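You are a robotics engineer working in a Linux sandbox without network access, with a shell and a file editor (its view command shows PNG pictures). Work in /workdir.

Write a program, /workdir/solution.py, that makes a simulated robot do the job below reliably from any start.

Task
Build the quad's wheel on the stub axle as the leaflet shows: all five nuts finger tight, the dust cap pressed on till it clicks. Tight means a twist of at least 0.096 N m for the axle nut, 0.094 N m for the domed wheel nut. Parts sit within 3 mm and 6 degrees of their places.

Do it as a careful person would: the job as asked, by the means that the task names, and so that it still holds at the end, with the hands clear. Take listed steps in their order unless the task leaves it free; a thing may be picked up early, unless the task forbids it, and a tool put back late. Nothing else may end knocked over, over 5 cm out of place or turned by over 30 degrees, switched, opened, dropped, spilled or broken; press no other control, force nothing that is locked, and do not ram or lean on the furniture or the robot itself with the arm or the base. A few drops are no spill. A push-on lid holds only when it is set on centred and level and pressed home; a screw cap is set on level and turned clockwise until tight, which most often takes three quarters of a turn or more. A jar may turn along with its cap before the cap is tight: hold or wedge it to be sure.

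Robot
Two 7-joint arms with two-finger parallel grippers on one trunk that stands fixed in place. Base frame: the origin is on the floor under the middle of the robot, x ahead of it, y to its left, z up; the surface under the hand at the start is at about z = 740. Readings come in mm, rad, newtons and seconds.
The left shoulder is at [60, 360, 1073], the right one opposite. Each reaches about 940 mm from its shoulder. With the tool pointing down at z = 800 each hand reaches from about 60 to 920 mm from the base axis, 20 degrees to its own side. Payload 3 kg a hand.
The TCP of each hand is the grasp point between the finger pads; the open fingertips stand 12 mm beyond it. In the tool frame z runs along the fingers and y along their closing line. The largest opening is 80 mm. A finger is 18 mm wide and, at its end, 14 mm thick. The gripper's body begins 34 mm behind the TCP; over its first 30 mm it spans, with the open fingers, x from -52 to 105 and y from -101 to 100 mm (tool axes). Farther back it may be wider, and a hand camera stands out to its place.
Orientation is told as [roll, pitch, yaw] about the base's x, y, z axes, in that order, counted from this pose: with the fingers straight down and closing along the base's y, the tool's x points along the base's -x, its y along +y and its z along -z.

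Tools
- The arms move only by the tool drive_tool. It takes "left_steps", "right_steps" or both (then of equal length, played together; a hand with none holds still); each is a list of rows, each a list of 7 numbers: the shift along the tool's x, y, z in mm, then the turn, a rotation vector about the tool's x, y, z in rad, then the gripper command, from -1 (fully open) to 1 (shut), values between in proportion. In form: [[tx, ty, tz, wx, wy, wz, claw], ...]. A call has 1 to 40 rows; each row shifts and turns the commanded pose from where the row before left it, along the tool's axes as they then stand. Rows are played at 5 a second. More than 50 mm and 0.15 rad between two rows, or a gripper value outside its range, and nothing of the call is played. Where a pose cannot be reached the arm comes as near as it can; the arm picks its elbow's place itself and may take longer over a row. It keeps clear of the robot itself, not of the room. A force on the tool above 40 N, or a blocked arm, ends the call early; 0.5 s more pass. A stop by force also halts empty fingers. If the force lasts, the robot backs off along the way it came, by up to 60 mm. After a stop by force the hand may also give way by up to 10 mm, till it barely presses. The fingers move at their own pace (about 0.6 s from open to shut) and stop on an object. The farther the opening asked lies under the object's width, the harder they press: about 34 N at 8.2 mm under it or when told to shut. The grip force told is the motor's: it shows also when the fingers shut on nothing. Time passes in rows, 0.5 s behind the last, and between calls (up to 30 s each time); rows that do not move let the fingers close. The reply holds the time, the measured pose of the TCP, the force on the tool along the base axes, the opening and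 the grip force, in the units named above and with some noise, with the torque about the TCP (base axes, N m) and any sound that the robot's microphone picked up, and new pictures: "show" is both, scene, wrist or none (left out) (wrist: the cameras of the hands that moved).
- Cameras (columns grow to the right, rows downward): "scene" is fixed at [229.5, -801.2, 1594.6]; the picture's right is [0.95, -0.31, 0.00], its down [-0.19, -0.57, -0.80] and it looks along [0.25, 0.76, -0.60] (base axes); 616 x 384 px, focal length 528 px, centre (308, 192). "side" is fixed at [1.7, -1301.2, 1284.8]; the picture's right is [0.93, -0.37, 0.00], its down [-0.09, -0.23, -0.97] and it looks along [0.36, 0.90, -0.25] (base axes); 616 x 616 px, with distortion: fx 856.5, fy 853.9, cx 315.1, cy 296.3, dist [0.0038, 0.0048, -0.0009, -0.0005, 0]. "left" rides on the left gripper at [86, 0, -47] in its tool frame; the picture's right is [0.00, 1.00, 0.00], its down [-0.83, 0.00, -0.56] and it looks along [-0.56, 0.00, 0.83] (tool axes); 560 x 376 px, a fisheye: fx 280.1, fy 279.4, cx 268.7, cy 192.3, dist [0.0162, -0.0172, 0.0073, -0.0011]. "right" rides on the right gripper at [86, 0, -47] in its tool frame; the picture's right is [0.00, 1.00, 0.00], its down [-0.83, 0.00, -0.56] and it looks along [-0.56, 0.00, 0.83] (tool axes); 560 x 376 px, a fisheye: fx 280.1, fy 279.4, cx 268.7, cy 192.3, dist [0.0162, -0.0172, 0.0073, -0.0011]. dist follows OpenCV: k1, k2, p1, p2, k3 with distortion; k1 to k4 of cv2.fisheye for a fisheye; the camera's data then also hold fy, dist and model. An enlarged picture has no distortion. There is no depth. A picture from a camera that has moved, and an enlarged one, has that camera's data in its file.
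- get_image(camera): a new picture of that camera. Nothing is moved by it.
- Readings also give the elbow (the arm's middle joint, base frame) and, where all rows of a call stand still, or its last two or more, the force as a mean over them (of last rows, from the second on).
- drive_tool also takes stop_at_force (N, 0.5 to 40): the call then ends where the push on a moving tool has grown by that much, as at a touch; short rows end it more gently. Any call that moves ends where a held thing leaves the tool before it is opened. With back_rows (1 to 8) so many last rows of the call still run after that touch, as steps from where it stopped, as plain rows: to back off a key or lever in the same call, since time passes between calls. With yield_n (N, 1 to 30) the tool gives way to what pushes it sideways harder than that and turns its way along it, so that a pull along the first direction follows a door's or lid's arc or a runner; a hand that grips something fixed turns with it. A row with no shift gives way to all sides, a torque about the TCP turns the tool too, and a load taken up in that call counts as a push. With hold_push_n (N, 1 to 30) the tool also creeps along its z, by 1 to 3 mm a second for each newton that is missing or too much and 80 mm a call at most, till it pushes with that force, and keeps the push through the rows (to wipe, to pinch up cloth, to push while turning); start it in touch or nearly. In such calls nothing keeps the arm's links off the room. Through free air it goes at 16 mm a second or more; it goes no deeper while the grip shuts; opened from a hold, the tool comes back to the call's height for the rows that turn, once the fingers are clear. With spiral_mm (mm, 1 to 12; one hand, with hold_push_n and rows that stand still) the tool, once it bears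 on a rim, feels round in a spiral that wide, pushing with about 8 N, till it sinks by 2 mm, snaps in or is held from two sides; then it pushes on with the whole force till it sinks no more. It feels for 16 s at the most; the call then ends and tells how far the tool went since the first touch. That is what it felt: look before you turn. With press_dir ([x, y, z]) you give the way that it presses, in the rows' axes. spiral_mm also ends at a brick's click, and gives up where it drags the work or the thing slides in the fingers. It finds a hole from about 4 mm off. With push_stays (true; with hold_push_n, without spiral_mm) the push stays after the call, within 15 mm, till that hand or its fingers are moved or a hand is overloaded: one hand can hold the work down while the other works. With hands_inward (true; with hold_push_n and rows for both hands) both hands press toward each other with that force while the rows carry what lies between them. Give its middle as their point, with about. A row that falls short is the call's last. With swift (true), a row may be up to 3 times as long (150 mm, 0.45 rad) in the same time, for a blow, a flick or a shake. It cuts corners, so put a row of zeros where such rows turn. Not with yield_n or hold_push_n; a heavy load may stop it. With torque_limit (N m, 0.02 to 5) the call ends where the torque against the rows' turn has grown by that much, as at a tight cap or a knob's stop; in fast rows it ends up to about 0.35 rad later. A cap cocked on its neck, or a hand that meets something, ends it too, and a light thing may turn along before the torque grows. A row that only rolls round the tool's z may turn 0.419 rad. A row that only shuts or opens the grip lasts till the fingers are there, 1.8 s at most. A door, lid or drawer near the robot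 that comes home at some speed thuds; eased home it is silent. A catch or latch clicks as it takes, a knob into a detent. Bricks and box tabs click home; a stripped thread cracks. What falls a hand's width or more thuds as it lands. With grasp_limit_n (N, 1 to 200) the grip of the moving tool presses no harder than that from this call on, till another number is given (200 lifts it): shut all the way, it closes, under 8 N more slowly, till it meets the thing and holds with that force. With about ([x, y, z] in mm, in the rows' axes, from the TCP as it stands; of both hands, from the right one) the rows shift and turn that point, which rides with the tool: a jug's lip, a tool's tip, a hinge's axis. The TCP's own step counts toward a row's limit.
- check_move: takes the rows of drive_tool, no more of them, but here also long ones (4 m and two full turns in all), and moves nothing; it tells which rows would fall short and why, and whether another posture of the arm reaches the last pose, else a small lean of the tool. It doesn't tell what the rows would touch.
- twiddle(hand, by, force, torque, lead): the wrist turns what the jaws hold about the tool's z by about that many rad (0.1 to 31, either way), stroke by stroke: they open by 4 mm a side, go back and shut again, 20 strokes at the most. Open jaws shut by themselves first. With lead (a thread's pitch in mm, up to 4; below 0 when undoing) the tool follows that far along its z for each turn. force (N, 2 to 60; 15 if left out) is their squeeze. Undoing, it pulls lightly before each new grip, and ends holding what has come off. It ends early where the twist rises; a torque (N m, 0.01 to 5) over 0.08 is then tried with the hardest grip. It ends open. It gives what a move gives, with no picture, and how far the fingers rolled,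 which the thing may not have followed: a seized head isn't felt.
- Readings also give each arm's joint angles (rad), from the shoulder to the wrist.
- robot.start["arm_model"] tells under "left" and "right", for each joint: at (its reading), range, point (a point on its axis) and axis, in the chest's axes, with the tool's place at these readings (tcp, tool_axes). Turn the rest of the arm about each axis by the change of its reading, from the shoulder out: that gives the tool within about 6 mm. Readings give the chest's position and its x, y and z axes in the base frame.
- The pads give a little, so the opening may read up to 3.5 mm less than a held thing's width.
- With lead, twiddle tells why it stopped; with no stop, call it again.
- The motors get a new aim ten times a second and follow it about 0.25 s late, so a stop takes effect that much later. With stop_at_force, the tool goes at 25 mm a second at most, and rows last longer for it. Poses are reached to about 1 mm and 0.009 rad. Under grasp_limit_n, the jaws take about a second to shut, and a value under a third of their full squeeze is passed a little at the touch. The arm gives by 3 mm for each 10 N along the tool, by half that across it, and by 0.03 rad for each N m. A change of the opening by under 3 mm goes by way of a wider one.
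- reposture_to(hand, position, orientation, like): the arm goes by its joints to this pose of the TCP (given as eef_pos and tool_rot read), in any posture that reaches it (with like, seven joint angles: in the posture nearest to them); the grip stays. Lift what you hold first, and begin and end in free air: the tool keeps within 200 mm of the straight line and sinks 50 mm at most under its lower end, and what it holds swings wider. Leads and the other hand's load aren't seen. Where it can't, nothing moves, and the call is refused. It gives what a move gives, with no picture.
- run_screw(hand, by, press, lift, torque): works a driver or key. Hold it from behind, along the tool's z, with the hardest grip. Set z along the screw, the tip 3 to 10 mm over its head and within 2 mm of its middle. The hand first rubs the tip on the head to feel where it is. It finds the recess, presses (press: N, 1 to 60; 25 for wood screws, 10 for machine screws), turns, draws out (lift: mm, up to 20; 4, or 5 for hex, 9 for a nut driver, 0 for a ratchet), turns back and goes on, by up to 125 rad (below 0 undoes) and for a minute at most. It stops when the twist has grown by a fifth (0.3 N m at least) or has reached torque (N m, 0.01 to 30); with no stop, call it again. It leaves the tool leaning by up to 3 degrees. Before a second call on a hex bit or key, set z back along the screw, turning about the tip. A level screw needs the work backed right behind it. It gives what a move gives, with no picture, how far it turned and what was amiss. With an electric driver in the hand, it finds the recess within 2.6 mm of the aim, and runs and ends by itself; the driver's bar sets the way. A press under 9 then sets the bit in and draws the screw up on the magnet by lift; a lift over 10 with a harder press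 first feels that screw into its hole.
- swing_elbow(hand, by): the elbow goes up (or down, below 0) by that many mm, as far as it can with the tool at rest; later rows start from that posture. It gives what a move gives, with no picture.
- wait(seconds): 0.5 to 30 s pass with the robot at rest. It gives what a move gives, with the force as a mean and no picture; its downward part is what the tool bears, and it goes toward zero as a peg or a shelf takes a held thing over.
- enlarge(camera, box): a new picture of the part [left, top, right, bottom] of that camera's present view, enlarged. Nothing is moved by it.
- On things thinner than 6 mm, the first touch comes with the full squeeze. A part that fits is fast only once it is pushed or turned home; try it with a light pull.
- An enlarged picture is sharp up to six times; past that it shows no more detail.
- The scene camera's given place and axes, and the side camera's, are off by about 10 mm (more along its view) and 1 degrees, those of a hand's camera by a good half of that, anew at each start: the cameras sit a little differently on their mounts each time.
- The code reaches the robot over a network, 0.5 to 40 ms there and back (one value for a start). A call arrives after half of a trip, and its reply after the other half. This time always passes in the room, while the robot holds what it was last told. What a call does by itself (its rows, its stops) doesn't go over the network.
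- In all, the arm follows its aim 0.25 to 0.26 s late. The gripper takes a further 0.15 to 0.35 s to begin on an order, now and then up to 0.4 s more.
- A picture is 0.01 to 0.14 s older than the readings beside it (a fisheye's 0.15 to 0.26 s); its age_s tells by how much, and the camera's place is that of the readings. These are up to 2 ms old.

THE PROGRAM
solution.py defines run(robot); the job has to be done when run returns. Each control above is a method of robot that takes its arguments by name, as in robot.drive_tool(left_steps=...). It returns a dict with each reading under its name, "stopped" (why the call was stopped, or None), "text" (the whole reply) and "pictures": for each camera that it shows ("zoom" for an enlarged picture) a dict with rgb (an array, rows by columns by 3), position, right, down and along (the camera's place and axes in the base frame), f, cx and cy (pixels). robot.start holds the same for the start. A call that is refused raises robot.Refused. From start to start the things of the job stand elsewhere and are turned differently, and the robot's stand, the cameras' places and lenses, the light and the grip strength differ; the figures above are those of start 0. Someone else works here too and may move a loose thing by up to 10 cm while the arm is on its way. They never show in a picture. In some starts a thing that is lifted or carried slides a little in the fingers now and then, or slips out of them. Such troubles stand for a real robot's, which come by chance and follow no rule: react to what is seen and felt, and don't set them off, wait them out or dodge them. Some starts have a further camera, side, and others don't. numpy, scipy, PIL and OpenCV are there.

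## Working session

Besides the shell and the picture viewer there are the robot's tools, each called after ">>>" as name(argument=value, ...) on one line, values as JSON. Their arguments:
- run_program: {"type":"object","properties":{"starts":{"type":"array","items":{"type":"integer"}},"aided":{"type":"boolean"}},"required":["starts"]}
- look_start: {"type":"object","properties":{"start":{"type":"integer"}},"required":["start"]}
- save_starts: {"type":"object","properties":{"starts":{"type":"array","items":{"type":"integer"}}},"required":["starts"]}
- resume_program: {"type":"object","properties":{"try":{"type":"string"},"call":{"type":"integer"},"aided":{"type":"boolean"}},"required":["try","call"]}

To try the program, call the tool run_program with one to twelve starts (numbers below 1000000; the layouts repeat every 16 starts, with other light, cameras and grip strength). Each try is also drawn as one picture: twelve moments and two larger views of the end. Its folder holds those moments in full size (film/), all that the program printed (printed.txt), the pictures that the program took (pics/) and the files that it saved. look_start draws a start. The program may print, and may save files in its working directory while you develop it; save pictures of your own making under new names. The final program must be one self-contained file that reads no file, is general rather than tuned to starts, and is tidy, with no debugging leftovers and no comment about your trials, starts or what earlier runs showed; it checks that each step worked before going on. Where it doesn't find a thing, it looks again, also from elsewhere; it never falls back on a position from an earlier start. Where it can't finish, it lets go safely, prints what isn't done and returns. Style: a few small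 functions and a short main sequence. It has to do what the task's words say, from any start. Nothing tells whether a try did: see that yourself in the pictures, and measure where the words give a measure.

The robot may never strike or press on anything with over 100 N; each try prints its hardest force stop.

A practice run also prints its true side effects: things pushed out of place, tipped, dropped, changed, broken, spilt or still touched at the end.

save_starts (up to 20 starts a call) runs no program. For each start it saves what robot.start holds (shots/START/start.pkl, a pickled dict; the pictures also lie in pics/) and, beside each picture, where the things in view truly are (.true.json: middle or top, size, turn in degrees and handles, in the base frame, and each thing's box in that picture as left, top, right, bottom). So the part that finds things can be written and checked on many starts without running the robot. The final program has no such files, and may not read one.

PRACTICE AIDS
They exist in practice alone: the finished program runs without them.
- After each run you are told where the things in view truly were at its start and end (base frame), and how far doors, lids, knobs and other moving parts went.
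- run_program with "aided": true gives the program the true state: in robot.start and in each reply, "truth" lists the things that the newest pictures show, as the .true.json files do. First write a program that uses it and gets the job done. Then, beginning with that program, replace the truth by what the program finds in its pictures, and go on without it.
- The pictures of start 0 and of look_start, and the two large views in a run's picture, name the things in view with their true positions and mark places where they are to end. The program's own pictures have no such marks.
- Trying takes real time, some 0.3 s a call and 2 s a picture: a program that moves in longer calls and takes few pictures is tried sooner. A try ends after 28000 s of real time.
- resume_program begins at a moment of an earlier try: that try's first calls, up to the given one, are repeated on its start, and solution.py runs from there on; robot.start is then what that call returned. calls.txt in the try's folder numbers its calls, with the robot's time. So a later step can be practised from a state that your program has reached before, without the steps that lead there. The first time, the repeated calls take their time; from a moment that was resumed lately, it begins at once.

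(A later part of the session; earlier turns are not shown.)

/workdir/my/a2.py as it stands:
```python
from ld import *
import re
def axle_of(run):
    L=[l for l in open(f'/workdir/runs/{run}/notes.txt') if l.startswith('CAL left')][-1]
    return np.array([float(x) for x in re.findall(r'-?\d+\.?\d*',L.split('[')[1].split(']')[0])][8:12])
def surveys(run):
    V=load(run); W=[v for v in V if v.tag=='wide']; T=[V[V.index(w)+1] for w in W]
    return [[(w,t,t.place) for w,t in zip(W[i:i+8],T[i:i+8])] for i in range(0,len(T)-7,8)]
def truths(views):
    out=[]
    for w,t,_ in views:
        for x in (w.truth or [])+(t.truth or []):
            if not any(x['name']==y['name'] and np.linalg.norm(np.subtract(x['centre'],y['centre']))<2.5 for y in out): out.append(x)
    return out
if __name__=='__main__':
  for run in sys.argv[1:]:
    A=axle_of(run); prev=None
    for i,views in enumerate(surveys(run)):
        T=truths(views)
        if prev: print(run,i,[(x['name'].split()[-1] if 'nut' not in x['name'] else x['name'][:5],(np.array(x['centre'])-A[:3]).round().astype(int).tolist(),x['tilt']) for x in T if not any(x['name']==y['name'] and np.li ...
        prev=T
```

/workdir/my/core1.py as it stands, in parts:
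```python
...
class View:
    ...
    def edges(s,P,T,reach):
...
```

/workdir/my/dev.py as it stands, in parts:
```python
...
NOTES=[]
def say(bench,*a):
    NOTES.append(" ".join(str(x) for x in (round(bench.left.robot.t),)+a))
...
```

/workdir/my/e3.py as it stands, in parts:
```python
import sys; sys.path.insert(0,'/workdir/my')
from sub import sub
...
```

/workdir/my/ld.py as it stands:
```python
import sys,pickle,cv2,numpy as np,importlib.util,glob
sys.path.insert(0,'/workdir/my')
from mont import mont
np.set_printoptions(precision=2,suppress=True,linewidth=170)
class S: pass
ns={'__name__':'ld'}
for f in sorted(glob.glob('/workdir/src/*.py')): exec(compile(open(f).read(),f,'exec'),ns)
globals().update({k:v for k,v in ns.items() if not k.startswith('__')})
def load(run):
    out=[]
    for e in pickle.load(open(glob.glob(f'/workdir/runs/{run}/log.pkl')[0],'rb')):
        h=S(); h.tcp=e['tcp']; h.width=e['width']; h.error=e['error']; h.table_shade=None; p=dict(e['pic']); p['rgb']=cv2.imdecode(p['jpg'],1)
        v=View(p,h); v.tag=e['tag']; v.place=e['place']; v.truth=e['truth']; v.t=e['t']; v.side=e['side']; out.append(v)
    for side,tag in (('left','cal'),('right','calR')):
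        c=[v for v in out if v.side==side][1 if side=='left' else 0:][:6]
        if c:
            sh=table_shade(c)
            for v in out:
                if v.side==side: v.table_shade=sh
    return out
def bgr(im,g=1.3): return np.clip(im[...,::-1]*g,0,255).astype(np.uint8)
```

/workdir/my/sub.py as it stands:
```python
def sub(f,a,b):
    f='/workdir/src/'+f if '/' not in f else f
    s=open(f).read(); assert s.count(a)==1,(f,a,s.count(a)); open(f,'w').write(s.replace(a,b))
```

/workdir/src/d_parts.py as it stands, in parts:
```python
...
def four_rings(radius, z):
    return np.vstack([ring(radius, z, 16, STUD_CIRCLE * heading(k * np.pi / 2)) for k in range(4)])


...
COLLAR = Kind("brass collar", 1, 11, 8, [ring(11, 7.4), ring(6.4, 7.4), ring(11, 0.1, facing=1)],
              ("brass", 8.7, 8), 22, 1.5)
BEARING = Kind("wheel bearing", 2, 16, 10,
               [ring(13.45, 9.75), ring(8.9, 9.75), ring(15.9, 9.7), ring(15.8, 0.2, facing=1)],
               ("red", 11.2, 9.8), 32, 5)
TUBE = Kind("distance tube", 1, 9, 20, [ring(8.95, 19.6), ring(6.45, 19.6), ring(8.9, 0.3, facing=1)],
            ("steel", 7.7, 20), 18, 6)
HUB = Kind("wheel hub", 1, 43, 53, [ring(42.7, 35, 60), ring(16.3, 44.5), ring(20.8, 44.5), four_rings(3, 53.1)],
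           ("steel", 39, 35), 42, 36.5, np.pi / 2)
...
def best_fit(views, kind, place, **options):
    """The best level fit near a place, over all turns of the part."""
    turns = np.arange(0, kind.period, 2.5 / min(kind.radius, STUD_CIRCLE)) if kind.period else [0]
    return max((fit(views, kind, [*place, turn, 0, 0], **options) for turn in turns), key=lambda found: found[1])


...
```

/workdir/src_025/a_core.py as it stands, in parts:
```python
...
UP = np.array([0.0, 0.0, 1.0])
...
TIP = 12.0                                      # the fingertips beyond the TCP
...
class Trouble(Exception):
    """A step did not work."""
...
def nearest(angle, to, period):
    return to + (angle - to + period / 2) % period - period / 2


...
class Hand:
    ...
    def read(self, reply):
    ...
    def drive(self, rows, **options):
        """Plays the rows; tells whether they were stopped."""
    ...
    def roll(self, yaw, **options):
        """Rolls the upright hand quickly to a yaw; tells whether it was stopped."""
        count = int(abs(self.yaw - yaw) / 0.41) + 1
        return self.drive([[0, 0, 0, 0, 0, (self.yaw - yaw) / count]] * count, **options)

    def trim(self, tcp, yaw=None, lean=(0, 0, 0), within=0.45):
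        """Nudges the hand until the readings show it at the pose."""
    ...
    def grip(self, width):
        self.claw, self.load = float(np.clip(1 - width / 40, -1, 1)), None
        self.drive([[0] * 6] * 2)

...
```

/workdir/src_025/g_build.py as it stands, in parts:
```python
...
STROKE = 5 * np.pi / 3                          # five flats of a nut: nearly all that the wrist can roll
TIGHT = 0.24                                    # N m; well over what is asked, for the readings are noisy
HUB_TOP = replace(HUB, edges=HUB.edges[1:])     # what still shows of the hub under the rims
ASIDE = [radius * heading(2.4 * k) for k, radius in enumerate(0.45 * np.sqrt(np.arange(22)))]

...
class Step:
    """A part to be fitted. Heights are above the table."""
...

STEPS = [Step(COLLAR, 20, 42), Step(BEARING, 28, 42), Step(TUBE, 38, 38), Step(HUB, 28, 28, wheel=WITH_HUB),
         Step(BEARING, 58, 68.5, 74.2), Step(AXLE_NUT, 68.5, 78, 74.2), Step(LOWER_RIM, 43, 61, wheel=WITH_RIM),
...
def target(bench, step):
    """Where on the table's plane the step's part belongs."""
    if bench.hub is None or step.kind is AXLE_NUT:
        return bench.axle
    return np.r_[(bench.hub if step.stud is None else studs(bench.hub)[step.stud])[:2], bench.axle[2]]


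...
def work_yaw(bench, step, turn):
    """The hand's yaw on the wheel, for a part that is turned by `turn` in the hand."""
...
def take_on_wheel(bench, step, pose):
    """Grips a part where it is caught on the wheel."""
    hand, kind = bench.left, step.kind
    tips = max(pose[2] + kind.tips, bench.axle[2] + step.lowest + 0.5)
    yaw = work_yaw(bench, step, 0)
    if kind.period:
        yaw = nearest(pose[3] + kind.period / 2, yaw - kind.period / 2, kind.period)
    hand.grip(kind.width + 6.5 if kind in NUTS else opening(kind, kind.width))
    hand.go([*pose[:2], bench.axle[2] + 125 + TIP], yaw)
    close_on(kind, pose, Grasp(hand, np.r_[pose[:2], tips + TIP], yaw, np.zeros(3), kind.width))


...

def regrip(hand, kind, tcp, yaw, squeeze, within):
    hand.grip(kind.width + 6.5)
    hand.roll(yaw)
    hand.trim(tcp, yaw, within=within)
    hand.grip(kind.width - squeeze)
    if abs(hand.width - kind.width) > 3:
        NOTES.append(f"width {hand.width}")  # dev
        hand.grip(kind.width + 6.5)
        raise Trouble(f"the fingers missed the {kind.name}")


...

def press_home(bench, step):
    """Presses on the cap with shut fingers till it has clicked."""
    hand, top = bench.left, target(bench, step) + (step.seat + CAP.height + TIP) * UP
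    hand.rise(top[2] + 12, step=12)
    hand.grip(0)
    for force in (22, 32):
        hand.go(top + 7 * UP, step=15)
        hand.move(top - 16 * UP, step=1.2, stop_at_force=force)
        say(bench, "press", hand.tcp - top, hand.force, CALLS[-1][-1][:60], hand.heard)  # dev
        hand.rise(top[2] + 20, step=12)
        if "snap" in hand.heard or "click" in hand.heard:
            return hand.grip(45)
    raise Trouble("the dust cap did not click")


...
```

```bash
cd /workdir && cp -r src src_026 && ls runs | tail -12 && cut -c1-210 runs/025_start1/notes.txt | sed -e 's/  */ /g' | sed -n 1,140p
```

```text
024_start1
024_start12
024_start6
024_start9
025_start1
025_start12
025_start3
025_start8
026_start0
026_start14
026_start6
026_start9
CAL left [ -9.73 2.95 9.69 8.29 -5.66 -2.35 0.44 0.71 537.86 245.29 740.28 1.58] 6 23 23.0 0.23
TOUCH 740.00 [ 0. -0.3 -0.9]
CAL left [ -9.73 3.19 9.93 8.18 -6.62 -2.17 0.74 0.44 537.91 245.35 740. 1.58] 6 23 23.0 0.28
CAL right [ 3.59 5.85 -6.09 -0.73 10.34 -10.41 0.79 0.39 537.91 245.35 740. 1.58] 7 26 26.0 0.30
103 survey: missing []
141 hover brass collar left [385.46 250. ] [-0.28 -0.22] 0.99 gap 27.5 lean 0.0 []
154 held brass collar [ 0.11 -0.01 0. ] 0.0 0.85 w 20.4 [537.35 245. 105.2 ] []
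167 sunk [-0.23 0.36 -0.3 ] [ 0.9 -0.9 -0.4]
173 inspect brass collar [-0.37 -0.68 0.27] 0.65 []
180 hover wheel bearing left [653.91 311.9 ] [-0.61 0.17] 0.95 gap 32.0 lean 0.0 []
196 held wheel bearing [ 0.06 -0.08 -0. ] 0.0 0.76 w 29.8 [538.56 244.63 104.6 ] []
205 peck [-0.3 -0.07 24.3 ] [-0.5 -0.5 -1.4]
207 peck [ 0.5 0.33 24.9 ] [-0.5 0. 0.8]
214 sunk [-0.94 0.42 -0.6 ] [-0.2 -0.5 -0.3]
221 inspect wheel bearing [-0.66 -0.18 -0.31] 0.65 []
228 hover distance tube left [376.22 161.53] [-0.09 0.47] 0.88 gap 13.4 lean 0.0 []
241 held distance tube [-0.92 0.07 0. ] 0.0 0.66 w 17.5 [537.41 244.73 106.1 ] []
255 sunk [-0.42 -0.21 -0.2 ] [-0.6 1. 0.3]
261 inspect distance tube [-0.35 -0.48 -0.48] 0.71 []
275 hover dust cap right [429.21 151.98] [ 0.07 -0.04] 0.93 gap 18.5 lean 0.0 []
310 hover domed nut left [425.04 191.96] [0.56 0.04] 0.92 gap 20.9 lean 0.0 []
342 hover wheel hub left [611.41 -85.91] [0.1 0.4] 0.81 gap 14.9 lean 0.0 []
355 held wheel hub [ 1.08 0.2 -0. ] 0.0 0.81 w 40.6 [538.95 244.91 104.6 ] []
371 peck [0.71 0.13 4.7 ] [-0.7 0.2 -4. ]
373 peck [0.71 0.23 4.7 ] [ 1.1 0.1 -1.9]
375 peck [-0.49 -0.17 4.7 ] [ 0.9 -0.7 -1.4]
378 peck [ 0.01 -0.87 4.7 ] [ 0.9 0.4 -1.7]
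380 peck [-0.69 0.53 4.7 ] [ 0.5 -1.1 -2.5]
382 peck [-0.19 0.23 4.7 ] [-0.7 -0.4 -2.9]
384 peck [ 1.31 -0.77 4.7 ] [ 0.7 0.4 -2.5]
386 peck [-0.19 0.53 4.6 ] [ 1.1 -1.5 -1.9]
388 peck [-0.59 0.23 4.8 ] [ 0.7 -0.9 -3.1]
390 peck [0.71 0.13 4.8 ] [-1.4 -0.8 -3.3]
393 peck [-0.69 0.33 4.6 ] [ 1.2 0.4 -3.5]
395 peck [-0.29 -1.37 4.6 ] [ 0.3 1.1 -1.7]
397 peck [0.91 0.93 4.7 ] [-2.1 -2.6 -3.5]
399 peck [-0.99 -0.47 4.4 ] [ 0.6 0.1 -2.9]
401 peck [ 1.31 -0.47 4.9 ] [ 0.7 -0.7 -2.3]
403 peck [-0.49 0.83 4.7 ] [ 1.1 -1.4 -2.7]
406 peck [-0.49 -1.17 4.6 ] [-0.4 0.5 -2.5]
408 peck [0.91 0.83 4.6 ] [-0.8 -0.3 -2.6]
410 peck [-1.29 -0.07 4.8 ] [ 1.7 -0.5 -2.8]
412 peck [ 0.81 -0.97 4.7 ] [-0.3 0.2 -2.3]
414 peck [0.31 1.23 4.8 ] [ 0.2 -0.3 -2.6]
417 peck [-1.19 -0.37 4.5 ] [ 0.9 0.1 -2.9]
419 peck [ 1.61 -0.07 4.5 ] [-0.7 0.8 -1.5]
419 TROUBLE the wheel hub did not go down stopped in row 4 (left hand): the force on the tool changed by as much as was asked; the commanded pose now lies on the row's line, as far along as th [539.1 245.7 820.
446 hover wheel hub left [610.74 -85.19] [-0.04 0.75] 0.8 gap 15.4 lean 0.0 []
458 TROUBLE the wheel hub slipped out of the fingers stopped in row 4 (left hand): the held thing left the tool; the commanded pose is now the measured one [611.1 -84.3 893. ]
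494 survey: missing []
528 hover wheel hub left [609.15 -85.25] [-0.15 0.27] 0.81 gap 15.3 lean 0.0 []
542 held wheel hub [ 0.27 0.07 -0. ] 0.01 0.81 w 40.5 [538.77 245.63 104.2 ] []
560 sunk [-0.91 0.35 0.3 ] [ 0.6 -0.9 -3.2]
573 hub [-0. 0.38 27.57] 0 0.73
573 inspect wheel hub [-0.32 -0.02 -0.26] 0.73 []
583 hover wheel bearing left [650.98 214.83] [ 0.35 -0.22] 0.97 gap 19.4 lean 0.0 []
596 held wheel bearing [0.08 0.03 0. ] 0.0 0.74 w 30.7 [538.96 246.77 105.5 ] []
603 sunk [ 0.66 -0.05 -0.3 ] [ 0.6 -0.4 -0.5]
610 hub [ 0.26 -0.2 27.38] 0 0.78
610 inspect wheel bearing [-0.37 -0.03 -1.12] 0.63 []
619 hover axle nut left [428.73 313.62] [-0.1 0.26] 1.0 gap 13.8 lean 0.0 []
635 held axle nut [2.37 0.09 0. ] -0.16 0.85 w 16.2 [537.57 245.46 105.6 ] []
635 TROUBLE the axle nut has slid in the fingers [537.6 245.5 862.9]
659 hover axle nut left [428.31 313.51] [ 0.09 -0.09] 1.0 gap 13.6 lean 0.0 []
674 held axle nut [-0.52 0.01 -0. ] -0.0 0.73 w 16.2 [538.09 245.36 105.2 ] []
679 sunk [-0.12 -0.09 -0.5 ] [-1.1 -0.2 0.1]
683 first 76.3 -5.23 [-1.4 1.4 3.4] 
696 stroke [-0.41 0.15 -1.3 ] 80.3 -5.23 16.9 -0.01 [-0.1 -0.4 -3. ] 
706 stroke [ 0.19 -0.25 -0.3 ] 78.9 -5.24 16.2 0.0 [-2. -2.1 -0.1] 
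717 stroke [-0.01 -0.15 -0.3 ] 77.5 -5.24 16.5 -0.02 [ 1.2 -0.7 -2.3] 
727 stroke [-0.01 -0.15 -0.6 ] 76.1 -5.24 16.8 -0.03 [ 2.2 -2.4 0.1] 
737 stroke [-0.31 0.35 -0.5 ] 74.9 -5.24 16.7 -0.03 [ 0.1 2.2 -0.8] 
749 stroke [-0.11 -0.05 -0.9 ] 74.9 -5.24 16.8 -0.01 [1.3 5.3 0.4] 
756 stroke [-0.41 -0.55 -0.3 ] 74.9 -0.83 17.0 -0.11 [-1.4 -2.5 1. ] stopped in row 4 (left hand): the torque grew by t
 twists [-0.04, 0.05, 0.15, 0.17, 0.16, 0.16, 0.16, 0.16, 0.29] w 16.2 z 74.5 F [ 2.5 -1.2 0. ]
775 hub [-0.14 0.25 27.45] 0 0.75
775 inspect axle nut [-0.69 -0.08 -0.08] 0.81 []
784 hover lower rim half left [636.08 49.15] [ 0.41 -0.29] 0.95 gap 24.2 lean 0.0 []
801 held lower rim half [-0.39 -0.08 -0. ] -0.01 0.83 w 15.0 [537.96 244.23 103.4 ] [([538.0, 244.0], 103.0, 180)]
809 sunk [ 0.08 -0.63 0.2 ] [ 1. -0.2 -0.7]
815 hub [-0.16 -0.44 27.5 ] 0 0.81
815 inspect lower rim half [0.23 0.04 0.18] 0.67 [('rim half', [538.0, 245.0], 43.0, -44.0, 180), ('axle nut', [538.0, 245.0], 68.0, 62.0, 0)]
827 hover tyre left [487.08 496.54] [ 0.01 -0.35] 0.86 gap 31.5 lean 0.0 [('bly tyre', [487.0, 496.0], 0.0, 79.0, 0)]
846 held tyre [ 0.01 -0.34 -0. ] 0.0 0.59 w 74.8 [538.91 244.19 105. ] [([539.0, 245.0], 104.0, 0)]
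861 sunk [ 0.17 -0.76 -0.3 ] [ 0.4 0.6 -3.5]
867 hub [-0.07 -0.06 27.63] 90 0.91
867 inspect tyre [-0.1 -0.64 0.32] 0.62 [('bly tyre', [538.0, 245.0], 36.0, 34.0, 0), ('axle nut', [538.0, 245.0], 68.0, 62.0, 0)]
877 hover upper rim half left [446.69 47.31] [ 0.92 -0.56] 0.95 gap 12.8 lean 0.0 [('rim half', [447.0, 47.0], 0.0, -89.0, 0)]
897 held upper rim half [-0.5 0.16 -0. ] -0.02 0.55 w 69.6 [537.87 245. 104.6 ] [([538.0, 245.0], 104.0, 0)]
905 sunk [-0.19 -0.11 0.1 ] [0.3 0.1 2.8]
910 hub [ 0.38 -0.54 27.65] 90 0.96
910 inspect upper rim half [0.23 0.23 0.74] 0.76 [('bly tyre', [538.0, 245.0], 36.0, 34.0, 0), ('axle nut', [538.0, 245.0], 68.0, 62.0, 0)]
922 hover domed nut left [468.67 -47.58] [ 0.53 -0.41] 0.92 gap 34.0 lean 0.0 [('heel nut', [469.0, -48.0], 0.0, 101.0, 0)]
937 held domed nut [-1.29 0.04 0. ] 0.22 0.84 w 12.4 [570.34 243.49 105.1 ] [([570.0, 243.0], 106.0, 0)]
943 sunk [ 0.04 0.36 -0.3 ] [-0.6 0.3 1. ]
947 first 73.7 -5.25 [0.7 0.9 4.2] 
960 stroke [-0.09 -0.43 -0.2 ] 88.7 -5.23 12.7 0.0 [0.8 0.2 0.4] 
970 stroke [-0.09 -1.03 -0.6 ] 88.7 -5.24 12.6 -0.01 [-0.1 0. 0.1] 
981 stroke [-0.19 -0.83 -0.6 ] 88.7 -5.24 12.5 -0.03 [-0.8 0.5 0.5] 
991 stroke [-0.19 -0.53 -0.8 ] 88.7 -5.23 12.4 -0.03 [-0.2 -0.4 -0.2] 
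1002 stroke [-0.09 -0.43 -0.7 ] 88.7 -5.24 12.6 -0.03 [-0.8 -1.4 0.7] 
1011 stroke [-0.29 -0.63 -0.7 ] 88.7 -5.24 12.8 -0.02 [ 0.3 0.1 -0.6] 
1020 stroke [-0.69 -0.63 -0.3 ] 88.7 -1.25 12.9 0.09 [-0.2 -2. -0.4] stopped in row 5 (left hand): the torque grew by t
 twists [0.09, 0.1, 0.16, 0.18, 0.12, 0.15, 0.15, 0.25] w 12.3 z 88.0 F [-2.9 -6. 0.5]
1041 hub [-0.32 0.32 27.39] 84 0.68
1041 inspect domed nut [-0.07 0.06 -0.15] 0.8 [('heel nut', [571.0, 242.0], 68.0, -138.0, 0)]
1051 hover domed nut left [381.57 -44.08] [ 0.02 -0.22] 0.75 gap 57.0 lean 0.0 [('heel nut', [382.0, -44.0], 0.0, -77.0, 0)]
1069 held domed nut [ 0.79 0. -0. ] -0.01 0.94 w 12.4 [504.24 249.15 105.7 ] [([504.0, 248.0], 106.0, 1)]
1074 sunk [-0.4 0.74 0.3 ] [-0.2 0.3 0.9]
1078 first 74.3 -5.24 [-0.5 0.9 1.8] 
1090 stroke [-0.69 -0.62 -1.1 ] 89.2 -5.24 12.6 0.01 [1. 0.7 0.2] 
1100 stroke [-0.39 -0.02 -0.3 ] 88.7 -3.02 12.7 0.01 [-0.4 0.5 -0.3] stopped in row 9 (left hand): the torque grew by t
 twists [0.02, 0.02, 0.02, 0.01, 0.01, -0.01, 0.0, 0.03, 0.0, 0.02, -0.05, 0.02, 0.02, 0.0, 0.03, -0.02, -0.02, -0.01, -0.05, -0.02, -0.02, -0.04, 0.01, -0.03] w 12.5 z 88.1 F [-2.7 -2. 0.1]
1133 stroke [-0.09 -0.02 -0.2 ] 88.7 -1.37 14.1 -0.01 [0.5 0.6 0.2] stopped in row 4 (left hand): the torque grew by t
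 twists [0.05, 0.02, 0.03, 0.04, 0.01, -0.01, -0.02, -0.02, 0.01, -0.04, 0.0, 0.0, 0.02, 0.02, 0.0, 0.01, -0.01, -0.01, 0.01, 0.05, 0.01, 0.05, 0.03, 0.03] w 13.7 z 88.4 F [0.2 0.3 0.2]
1167 stroke [-0.39 1.08 -0.9 ] 88.7 -3.85 14.3 0.02 [ 0. -0.1 -1.1] stopped in row 11 (left hand): the torque grew by 
 twists [-0.04, -0.01, 0.02, 0.01, 0.02, -0.01, -0.03, 0.0, 0.02, 0.02, 0.03, -0.02, 0.04, 0.02, 0.0, 0.0, 0.01, 0.04, -0.01, 0.04, 0.05, 0.02, 0.05, 0.06] w 12.1 z 87.8 F [1.9 1.7 0.6]
1204 stroke [ 0.31 0.68 -0.9 ] 88.7 -4.2 12.4 0.02 [-0.2 0. 1.2] stopped in row 11 (left hand): the torque grew by 
 twists [-0.18, -0.16, -0.19, -0.16, -0.09, -0.1, -0.04, -0.06, -0.01, 0.0, 0.0, -0.05, -0.01, -0.02, 0.04, 0.04, 0.05, -0.01, 0.05, -0.01, 0.02, 0.06, -0.01, 0.03] w 12.2 z 88.1 F [-12.6 7.6 7.1]
1246 stroke [ 2.91 1.18 -0.8 ] 88.7 -0.54 12.4 0.01 [1.9 1.2 0.5] stops so far: 1, the hardest at 41 N | stopped in 
 twists [-0.03, -0.01, -0.01, 0.0, -0.01, -0.03, -0.02, 0.0, 0.01, 0.05, 0.07, 0.04, 0.04, 0.03, 0.06, 0.0, 0.02, -0.06, -0.01, 0.01, 0.01, 0.01, 0.0, 0.05] w 12.1 z 88.1 F [-0.1 0. 2.7]
1288 stroke [-1.39 1.38 -0.2 ] 88.7 -4.46 12.5 0.01 [ 0.4 1. -0.3] stops so far: 1, the hardest at 41 N | stopped in 
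 twists [0.01, 0.03, 0.02, -0.02, -0.01, 0.0, 0.0, 0.04, 0.02, 0.01, -0.01, -0.02, 0.02, 0.0, 0.0, -0.01, -0.02, 0.01, -0.02, -0.04, 0.01, 0.01, -0.02, -0.01] w 12.3 z 88.0 F [ 0.6 -0.3 0.6]
1324 stroke [-1.29 -0.42 -0.8 ] 88.7 -1.02 12.4 0.04 [ 0.7 -2. -0.4] stops so far: 1, the hardest at 41 N | stopped in 
 twists [-0.07, -0.05, 0.01, 0.0, 0.01, 0.04, -0.01, -0.01, 0.05, 0.01, -0.01, -0.02, -0.02, 0.03, 0.03, 0.0, 0.01, 0.0, -0.01, -0.05, 0.02, -0.02, 0.0, -0.02] w 12.4 z 88.0 F [-0.5 0.2 0.1]
1358 stroke [-0.19 -0.72 -0.7 ] 88.7 -0.23 12.6 0.0 [ 2. -1. 1.1] stops so far: 1, the hardest at 41 N | stopped in 
 twists [-0.01, 0.01, -0.03, 0.04, 0.0, -0.01, -0.01, 0.0, -0.02, 0.0, 0.01, -0.03, -0.02, 0.03, 0.0, -0.02, 0.02, 0.0, 0.01, 0.02, 0.0, -0.01, -0.01, 0.01] w 12.2 z 88.2 F [0.9 0. 0.2]
1393 stroke [-0.79 0.58 -0.5 ] 88.7 -5.24 12.5 0.02 [0.4 0.5 0.9] stops so far: 1, the hardest at 41 N
1403 stroke [ 0.91 0.68 -1. ] 88.7 -2.32 12.6 0.0 [1.4 0.3 0. ] stops so far: 1, the hardest at 41 N | stopped in 
 twists [0.03, 0.08, 0.09, 0.11, 0.13, 0.14, 0.16, 0.18, 0.15, 0.19, 0.21, 0.22, 0.22, 0.21, 0.21, 0.21, 0.16, 0.18, 0.15, 0.11, 0.13, 0.13, 0.15, 0.15] w 13.4 z 88.4 F [2.5 3.7 0.2]
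1437 stroke [-0.29 1.88 -0.4 ] 88.7 -0.6 12.6 0.05 [-0.9 -0.1 1.3] stops so far: 1, the hardest at 41 N | stopped in 
 twists [0.16, 0.18, 0.2, 0.22, 0.21, 0.19, 0.21, 0.25] w 12.4 z 88.4 F [-6.9 7.6 7.2]
1460 hub [-0.11 -1.11 27.68] 78 0.67
1460 inspect domed nut [ 0.71 -0.1 -0.41] 0.8 [('heel nut', [506.0, 252.0], 68.0, 78.0, 0)]
1469 hover domed nut left [369.35 218.96] [0.47 0.39] 0.96 gap 10.1 lean 0.0 [('heel nut', [369.0, 219.0], 0.0, -117.0, 0)]
1484 held domed nut [-0.91 0.14 0. ] 0.09 0.82 w 12.4 [546.2 276.05 103.9 ] [([546.0, 276.0], 104.0, 1)]
1490 sunk [-0.23 -0.02 0.5 ] [1.8 1. 0.4]
1494 first 74.3 -5.23 [1.6 2.6 2.9] stops so far: 1, the hardest at 41 N
1507 stroke [ 0.37 0.07 -0.8 ] 89.1 -5.24 12.6 0.03 [ 1. -0.4 0.4] stops so far: 1, the hardest at 41 N
1516 stroke [ 0.47 0.27 -0.5 ] 88.7 -5.25 12.5 -0.01 [-0.2 0.2 0.5] stops so far: 1, the hardest at 41 N
```

```bash
cd /workdir && grep -n "twists" runs/025_start3/notes.txt runs/025_start12/notes.txt | cut -c1-330 | head -20
```

```text
runs/025_start3/notes.txt:78:   twists [-0.04, 0.1, 0.13, 0.16, 0.2, 0.16, 0.26] w 16.5 z 74.5 F [-7.5  2.7  4. ]
runs/025_start3/notes.txt:104:   twists [0.02, -0.01, 0.0, 0.01, 0.01, 0.02, 0.0, 0.0, -0.03, 0.0, 0.0, -0.01, 0.05, -0.02, 0.01, 0.0, 0.03, 0.01, 0.02, 0.0, 0.0, 0.04, 0.02, 0.01] w 12.1 z 88.3 F [0.8 1.8 0.5]
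runs/025_start3/notes.txt:106:   twists [0.04, 0.01, -0.01, -0.02, 0.0, -0.03, -0.01, -0.02, 0.01, 0.01, 0.0, 0.04, 0.0, 0.02, -0.01, 0.04, -0.02, -0.01, -0.02, 0.0, -0.05, -0.01, 0.01, 0.03] w 12.4 z 88.2 F [ 1.3  1.3 -0.4]
runs/025_start3/notes.txt:108:   twists [-0.07, -0.03, 0.01, 0.0, -0.04, 0.0, 0.01, -0.01, -0.01, 0.03, -0.02, -0.01, 0.01, 0.02, 0.03, -0.02, 0.04, -0.02, 0.03, -0.01, 0.01, -0.01, 0.01, 0.0] w 12.3 z 88.4 F [0.6 0.2 0.6]
runs/025_start3/notes.txt:111:   twists [0.08, 0.08, 0.12, 0.1, 0.13, 0.15, 0.16, 0.14, 0.14, 0.14, 0.16, 0.13, 0.14, 0.16, 0.15, 0.13, 0.15, 0.15, 0.12, 0.14, 0.13, 0.13, 0.11, 0.12] w 13.4 z 88.2 F [-1.  -3.2 -0.4]
runs/025_start3/notes.txt:113:   twists [0.17, 0.19, 0.18, 0.2, 0.15, 0.21, 0.14, 0.12, 0.12, 0.2, 0.15, 0.12, 0.11, 0.12, 0.08, 0.12, 0.09, 0.08, 0.05, 0.02, 0.02, 0.0, 0.02, -0.01] w 12.7 z 87.8 F [-1.6 -1.   0.4]
runs/025_start3/notes.txt:115:   twists [0.13, 0.22, 0.21, 0.14, 0.19, 0.2, 0.21, 0.19, 0.18, 0.19, 0.17, 0.15, 0.16, 0.08, 0.11, 0.13, 0.13, 0.09, 0.06, 0.06, 0.05, 0.04, -0.01, 0.0] w 13.2 z 88.2 F [-0.7 -1.3  0.4]
runs/025_start3/notes.txt:117:   twists [0.09, 0.12, 0.18, 0.18, 0.18, 0.17, 0.09, 0.16, 0.12, 0.16, 0.15, 0.16, 0.1, 0.08, 0.08, 0.1, 0.05, 0.03, 0.01, 0.05, 0.03, -0.02, 0.01, -0.02] w 13.3 z 88.6 F [-1.  -0.3 -0.1]
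runs/025_start3/notes.txt:119:   twists [0.11, 0.17, 0.22, 0.17, 0.11, 0.12, 0.14, 0.11, 0.07, 0.08, 0.1, 0.07, 0.07, 0.08, 0.07, 0.05, 0.06, 0.0, 0.03, 0.02, 0.02, 0.01, 0.02, -0.04] w 12.6 z 86.9 F [-1.2 -0.7 -0.4]
runs/025_start3/notes.txt:121:   twists [-0.03, -0.03, 0.06, 0.08, 0.07, 0.09, 0.1, 0.14, 0.18, 0.16, 0.2, 0.21, 0.19, 0.14, 0.17, 0.2, 0.18, 0.18, 0.17, 0.15, 0.12, 0.13, 0.06, 0.1] w 14.1 z 88.2 F [-1.5 -1.9 -0.3]
runs/025_start3/notes.txt:123:   twists [0.08, 0.1, 0.13, 0.11, 0.13, 0.13, 0.13, 0.11, 0.12, 0.15, 0.13, 0.13, 0.11, 0.18, 0.17, 0.16, 0.15, 0.2, 0.18, 0.14, 0.17, 0.21, 0.15, 0.12] w 13.0 z 87.8 F [ 2.4 -5.1  2.1]
runs/025_start3/notes.txt:131:   twists [0.07, 0.16, 0.15, 0.12, 0.16, 0.12, 0.13, 0.1, 0.08, 0.07, 0.1, 0.07, 0.09, 0.05, 0.03, 0.05, 0.02, -0.01, -0.01, 0.0, 0.0, -0.11, -0.04, -0.05] w 12.6 z 88.3 F [1.4 1.9 2.5]
runs/025_start3/notes.txt:133:   twists [0.13, 0.08, 0.12, 0.12, 0.17, 0.17, 0.16, 0.21, 0.16, 0.15, 0.13, 0.19, 0.16, 0.11, 0.16, 0.13, 0.1, 0.11, 0.09, 0.09, 0.08, 0.03, 0.04, 0.04] w 13.7 z 88.4 F [-1.  -1.1  0.2]
runs/025_start3/notes.txt:135:   twists [0.17, 0.14, 0.18, 0.2, 0.23, 0.15, 0.14, 0.19, 0.12, 0.19, 0.13, 0.12, 0.14, 0.11, 0.15, 0.1, 0.09, 0.1, 0.06, 0.05, 0.05, 0.02, 0.04, 0.01] w 13.6 z 88.2 F [-0.4 -0.8  0. ]
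runs/025_start3/notes.txt:137:   twists [0.04, 0.08, 0.11, 0.1, 0.09, 0.08, 0.1, 0.07, 0.15, 0.07, 0.07, 0.07, 0.05, 0.01, 0.06, 0.0, 0.01, -0.01, 0.0, -0.04, -0.01, -0.02, -0.02, 0.0] w 12.8 z 87.9 F [ 2.1 -0.9  1.7]
runs/025_start3/notes.txt:139:   twists [0.15, 0.17, 0.14, 0.15, 0.17, 0.17, 0.12, 0.1, 0.13, 0.17, 0.08, 0.09, 0.09, 0.07, 0.12, 0.09, 0.05, 0.05, 0.04, 0.05, 0.01, 0.0, 0.01, -0.11] w 13.2 z 88.7 F [0.8 1.  1.7]
runs/025_start3/notes.txt:141:   twists [0.15, 0.1, 0.16, 0.18, 0.21, 0.18, 0.23, 0.16, 0.15, 0.14, 0.14, 0.14, 0.1, 0.13, 0.12, 0.11, 0.06, 0.07, 0.06, 0.0, 0.02, -0.02, 0.04, -0.01] w 13.3 z 87.8 F [-2.8  0.  -0.3]
runs/025_start3/notes.txt:143:   twists [0.13, 0.17, 0.14, 0.19, 0.15, 0.15, 0.19, 0.18, 0.13, 0.14, 0.13, 0.13, 0.12, 0.07, 0.08, 0.07, 0.06, 0.04, 0.04, 0.03, 0.0, -0.01, -0.02, -0.07] w 13.2 z 88.2 F [-0.1 -0.1  0.4]
runs/025_start3/notes.txt:145:   twists [0.1, 0.18, 0.21, 0.17, 0.2, 0.18, 0.17, 0.21, 0.2, 0.15, 0.17, 0.19, 0.13, 0.14, 0.12, 0.07, 0.04, 0.06, 0.08, 0.05, 0.02, 0.03, 0.02, 0.04] w 13.5 z 88.4 F [-1.7 -1.  -0.3]
runs/025_start3/notes.txt:147:   twists [0.09, 0.13, 0.19, 0.19, 0.17, 0.17, 0.17, 0.19, 0.18, 0.18, 0.17, 0.14, 0.12, 0.14, 0.08, 0.12, 0.09, 0.07, 0.08, 0.03, 0.06, 0.03, -0.01, 0.05] w 13.4 z 87.7 F [ 0.2 -0.5  3.1]
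```

```bash
cd /workdir && cat > my/p1.py <<'EOF'
import sys; sys.path.insert(0,'/workdir/my')
from sub import sub
f='g_build.py'
sub(f,'''TIGHT = 0.24                                    # N m; well over what is asked, for the readings are noisy
HUB_TOP = replace(HUB, edges=HUB.edges[1:])     # what still shows of the hub under the rims
''','''TIGHT = 0.135                                   # N m; well over what is asked, for the readings are noisy
TRIES = 6
HUB_TOP = replace(HUB, edges=HUB.edges[1:] + [four_rings(3, 68)])       # the boss, and the studs or the nuts on them
''')
sub(f,'STEPS = [Step(COLLAR, 20, 42), Step(BEARING, 28, 42), Step(TUBE, 38, 38), Step','STEPS = [Step(COLLAR, 20, 58), Step(BEARING, 28, 58), Step(TUBE, 38, 56), Step')
s=open('/workdir/src/'+f).read()
a=s.index('def regrip('); b=s.index('def press_home(')
s=s[:a]+'''def regrip(hand, kind, tcp, yaw, within):
    hand.grip(kind.width + NUT_PLAY)
    hand.roll(yaw)
    hand.trim(tcp, yaw, within=within)
    hand.grip(0)
    if abs(hand.width - kind.width) > 3:
        NOTES.append(f"width {hand.width}")  # dev
        hand.grip(kind.width + NUT_PLAY)
        raise Trouble(f"the fingers missed the {kind.name}")


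def tighten(hand):
    """Turns on in small steps till the wrist feels the twist of a tight nut; tells whether it came."""
    twists = [0, 0]
    while len(twists) < 23 and np.mean(twists[-3:]) < TIGHT:
        hand.drive([[0, 0, 0, 0, 0, 0.05], [0] * 6])
        twists.append(hand.twist)
    NOTES.append(f"   twists {twists[2:]} w {hand.width} z {hand.tcp[2] - 752:.1f} F {hand.force}")  # dev
    return np.mean(twists[-3:]) >= TIGHT


def run_down(bench, step):
    """Turns a started nut down in quick strokes; where one meets resistance, the nut is tried for tight."""
    hand, kind, place = bench.left, step.kind, target(bench, step)
    first, tips, stopped = work_yaw(bench, step, 0), hand.tcp[2] - TIP - bench.axle[2] - 1.4, False
    for _ in range(16):
        tips, yaw = max(tips, step.lowest + 0.7), nearest(hand.yaw, first - 0.45, np.pi / 3)
        regrip(hand, kind, place + (tips + TIP - 0.7 * stopped) * UP, yaw, 0.45 if stopped else 0.9)
        if stopped and tighten(hand):
            return hand.grip(kind.width + NUT_PLAY)
        stopped = hand.roll(first - STROKE, torque_limit=0.1)
        say(bench, "  stroke", hand.tcp - place - (tips + TIP) * UP, round(tips, 1), round(hand.yaw - yaw, 2), hand.width, hand.twist, hand.force, CALLS[-1][-1][-150:-80])  # dev
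        tips -= 0.27 * (yaw - hand.yaw)
    hand.grip(kind.width + NUT_PLAY)
    raise Trouble(f"the {kind.name} did not come tight")


'''+s[b:]
s=s.replace("kind.width + 6.5 if","kind.width + NUT_PLAY if")
s=s.replace("TRIES = 6\n","NUT_PLAY = 6.5                                  # how far the fingers open beyond a nut to go back\nTRIES = 6\n")
open('/workdir/src/'+f,'w').write(s)
EOF
python3 my/p1.py && cat > my/h1.py <<'EOF'
from a2 import *
H0=replace(HUB,edges=HUB.edges[1:])
for run in sys.argv[1:]:
    V=[v for v in load(run) if v.tag.startswith('wheel')]; ax=axle_of(run)[:3]
    for a,b in zip(V[::2],V[1::2]):
        a.axle=b.axle=ax
        p,s=best_fit([a,b],H0,ax+28*UP,free=(0,1,2,3)); q,t=best_fit([a,b],HUB_TOP,ax+28*UP,free=(0,1,2,3))
        print(run,round(a.t),a.tag[6:],'| old',p[:3]-ax,round(np.degrees(p[3])%90),f"{s:.2f} | new",q[:3]-ax,round(np.degrees(q[3])%90),f"{t:.2f}")
EOF
cd my && python3 h1.py 025_start1 025_start12 025_start3 024_start6 024_start9
```

```text
025_start1 171 brass collar | old [-0.35  0.67 27.71] 9 0.07 | new [-0.68 -0.54 27.62] 13 0.08
025_start1 219 wheel bearing | old [-0.21 -0.16 25.67] 17 0.10 | new [ 0.92 -0.22 25.69] 5 0.11
025_start1 259 distance tube | old [ 0.53 -0.63 26.49] 5 0.09 | new [-0.73  0.21 27.35] 17 0.08
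025_start1 571 wheel hub | old [-0.01  0.38 27.57] 0 0.74 | new [-0.04  0.38 27.59] 0 0.52
025_start1 608 wheel bearing | old [ 0.26 -0.21 27.41] 0 0.76 | new [ 0.27 -0.18 27.36] 0 0.55
025_start1 773 axle nut | old [-0.15  0.25 27.46] 0 0.75 | new [-0.11  0.28 27.38] 0 0.56
025_start1 814 lower rim half | old [-0.14 -0.44 27.51] 0 0.80 | new [-0.15 -0.44 27.52] 0 0.57
025_start1 865 tyre | old [-0.06 -0.06 27.63] 0 0.91 | new [-0.03 -0.06 27.6 ] 0 0.78
025_start1 908 upper rim half | old [ 0.39 -0.54 27.65] 0 0.96 | new [ 0.39 -0.53 27.66] 0 0.80
025_start1 1039 domed nut | old [-0.28  0.28 27.35] 84 0.67 | new [-0.29  0.14 27.43] 83 0.62
025_start1 1458 domed nut | old [-0.14 -1.12 27.69] 78 0.66 | new [ 0.18 -1.   27.66] 78 0.60
025_start1 1681 domed nut | old [-0.68 -0.32 27.43] 68 0.67 | new [-0.65 -0.03 27.64] 68 0.64
025_start1 2169 domed nut | old [ 0.31 -0.08 27.54] 52 0.70 | new [ 0.39 -0.07 27.9 ] 61 0.73
025_start1 2175 domed nut | old [-0.12  0.23 27.87] 63 0.64 | new [ 0.12  0.27 27.84] 61 0.67
025_start1 2224 domed nut | old [-0.39 -0.37 28.19] 48 0.61 | new [-0.03 -0.11 27.98] 61 0.67
025_start1 2373 domed nut | old [-0.33  0.05 27.68] 24 0.64 | new [-0.18  0.05 27.82] 42 0.65
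025_start1 2416 dust cap | old [ 0.64  0.13 27.58] 34 0.45 | new [ 0.54 -0.24 27.62] 42 0.50
025_start1 2422 dust cap | old [-0.45  0.28 28.36] 23 0.50 | new [ 0.13  0.16 28.07] 42 0.55
025_start12 179 brass collar | old [-0.59  0.85 29.42] 30 0.08 | new [-0.64  0.2  28.47] 14 0.07
025_start12 228 wheel bearing | old [ 0.49  0.7  25.2 ] 21 0.09 | new [ 0.32  0.01 27.68] 17 0.09
025_start12 298 distance tube | old [-0.16 -0.3  27.44] 41 0.12 | new [-0.23  0.19 29.13] 48 0.10
025_start12 476 wheel hub | old [ 0.24 -0.56 27.52] 90 0.91 | new [ 0.23 -0.56 27.53] 90 0.64
025_start12 520 wheel bearing | old [-0.2  -0.61 27.68] 89 0.92 | new [-0.2  -0.61 27.68] 89 0.67
025_start12 648 axle nut | old [-0.2   0.3  27.77] 1 0.91 | new [-0.21  0.3  27.76] 1 0.66
025_start12 695 lower rim half | old [-0.13  0.43 27.49] 1 0.91 | new [-0.12  0.44 27.48] 1 0.64
025_start12 753 tyre | old [-0.26  0.35 27.67] 1 0.93 | new [-0.27  0.36 27.65] 1 0.75
025_start12 793 upper rim half | old [-0.22  0.39 27.18] 1 0.96 | new [-0.22  0.38 27.21] 1 0.78
025_start12 959 domed nut | old [-0.13  0.35 27.45] 81 0.86 | new [-0.14  0.34 27.48] 81 0.74
025_start12 1326 domed nut | old [ 0.07 -0.28 27.51] 69 0.78 | new [ 0.07 -0.26 27.69] 69 0.72
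025_start12 1493 domed nut | old [-0.74  0.49 27.33] 61 0.72 | new [-0.72  0.49 27.62] 60 0.67
025_start12 1824 domed nut | old [ 0.6   0.02 27.74] 39 0.70 | new [ 0.55 -0.04 27.91] 50 0.71
025_start12 1830 domed nut | old [ 0.07  0.35 28.14] 40 0.62 | new [ 0.53 -0.09 27.64] 50 0.67
025_start12 1880 dust cap | old [ 0.59  0.05 27.28] 44 0.50 | new [ 0.63 -0.05 28.09] 50 0.56
025_start12 1887 dust cap | old [ 0.25 -0.16 28.19] 33 0.51 | new [ 0.78 -0.03 27.33] 49 0.51
025_start12 1931 dust cap | old [ 0.47 -0.1  27.31] 35 0.49 | new [ 0.44 -0.1  28.27] 50 0.59
025_start12 1937 dust cap | old [ 0.63  0.31 27.03] 49 0.53 | new [ 0.53  0.17 27.85] 50 0.58
025_start12 1952 dust cap | old [ 0.42  0.17 27.58] 39 0.53 | new [ 0.29  0.04 28.08] 50 0.56
025_start3 199 brass collar | old [-0.61 -0.07 27.65] 6 0.08 | new [-0.7  -0.56 26.61] 9 0.07
025_start3 285 wheel bearing | old [-0.41  0.16 26.53] 4 0.10 | new [-1.2   0.63 28.08] 31 0.08
025_start3 337 distance tube | old [-0.74 -0.32 27.58] 24 0.11 | new [-0.07  0.04 28.8 ] 6 0.09
025_start3 709 wheel hub | old [-0.2  -0.8  27.78] 0 0.88 | new [-0.19 -0.8  27.78] 0 0.66
025_start3 753 wheel bearing | old [ 0.3  -0.18 27.73] 0 0.90 | new [ 0.3  -0.16 27.71] 0 0.67
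025_start3 898 axle nut | old [ 0.21  0.04 27.63] 6 0.91 | new [ 0.2   0.05 27.63] 6 0.67
025_start3 940 lower rim half | old [ 0.22 -0.1  27.59] 6 0.93 | new [ 0.21 -0.1  27.58] 6 0.65
025_start3 994 tyre | old [-0.01  0.14 27.57] 6 0.93 | new [ 0.    0.13 27.55] 6 0.76
025_start3 1038 upper rim half | old [ 0.19  0.18 27.57] 6 0.94 | new [ 0.2   0.19 27.55] 6 0.82
025_start3 1527 domed nut | old [-0.9   0.26 27.95] 86 0.85 | new [-0.93  0.24 28.02] 86 0.71
025_start3 2122 domed nut | old [-0.22  0.73 27.62] 75 0.86 | new [-0.21  0.73 27.77] 75 0.68
025_start3 2165 domed nut | old [-0.22  0.72 27.51] 69 0.88 | new [-0.25  0.72 27.63] 69 0.72
025_start3 2357 domed nut | old [ 0.18 -1.13 27.46] 57 0.83 | new [ 0.16 -1.14 27.68] 57 0.73
025_start3 2710 domed nut | old [-0.69  0.3  27.85] 12 0.72 | new [-0.67  0.36 28.  ] 11 0.73
025_start3 2760 domed nut | old [-0.67 -0.74 27.71] 2 0.78 | new [-0.7  -0.77 27.82] 2 0.76
025_start3 2809 domed nut | old [-0.85 -0.93 27.67] 3 0.75 | new [-0.76 -0.9  27.88] 2 0.74
025_start3 2815 domed nut | old [-0.55 -0.92 27.41] 2 0.74 | new [-0.58 -0.89 27.6 ] 2 0.73
025_start3 2865 domed nut | old [-0.56 -0.88 27.26] 3 0.75 | new [-0.44 -0.88 27.48] 2 0.67
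025_start3 2871 domed nut | old [-0.6  -0.99 27.36] 2 0.75 | new [-0.67 -0.92 27.45] 2 0.73
025_start3 2923 domed nut | old [-0.8  -0.98 27.69] 2 0.72 | new [-0.82 -0.97 27.86] 2 0.72
025_start3 2930 domed nut | old [-0.72 -0.98 27.42] 2 0.78 | new [-0.7  -0.99 27.59] 2 0.72
025_start3 2979 domed nut | old [-0.59 -0.92 27.63] 2 0.73 | new [-0.57 -0.88 27.9 ] 2 0.71
025_start3 2985 domed nut | old [-0.51 -0.93 27.35] 3 0.75 | new [-0.59 -1.01 27.61] 2 0.72
024_start6 159 brass collar | old [ 0.32  1.06 27.45] 10 0.07 | new [-0.59  0.08 29.03] 9 0.07
024_start9 201 brass collar | old [-0.4  -0.36 28.89] 21 0.08 | new [ 0.58 -0.32 26.42] 25 0.08
```

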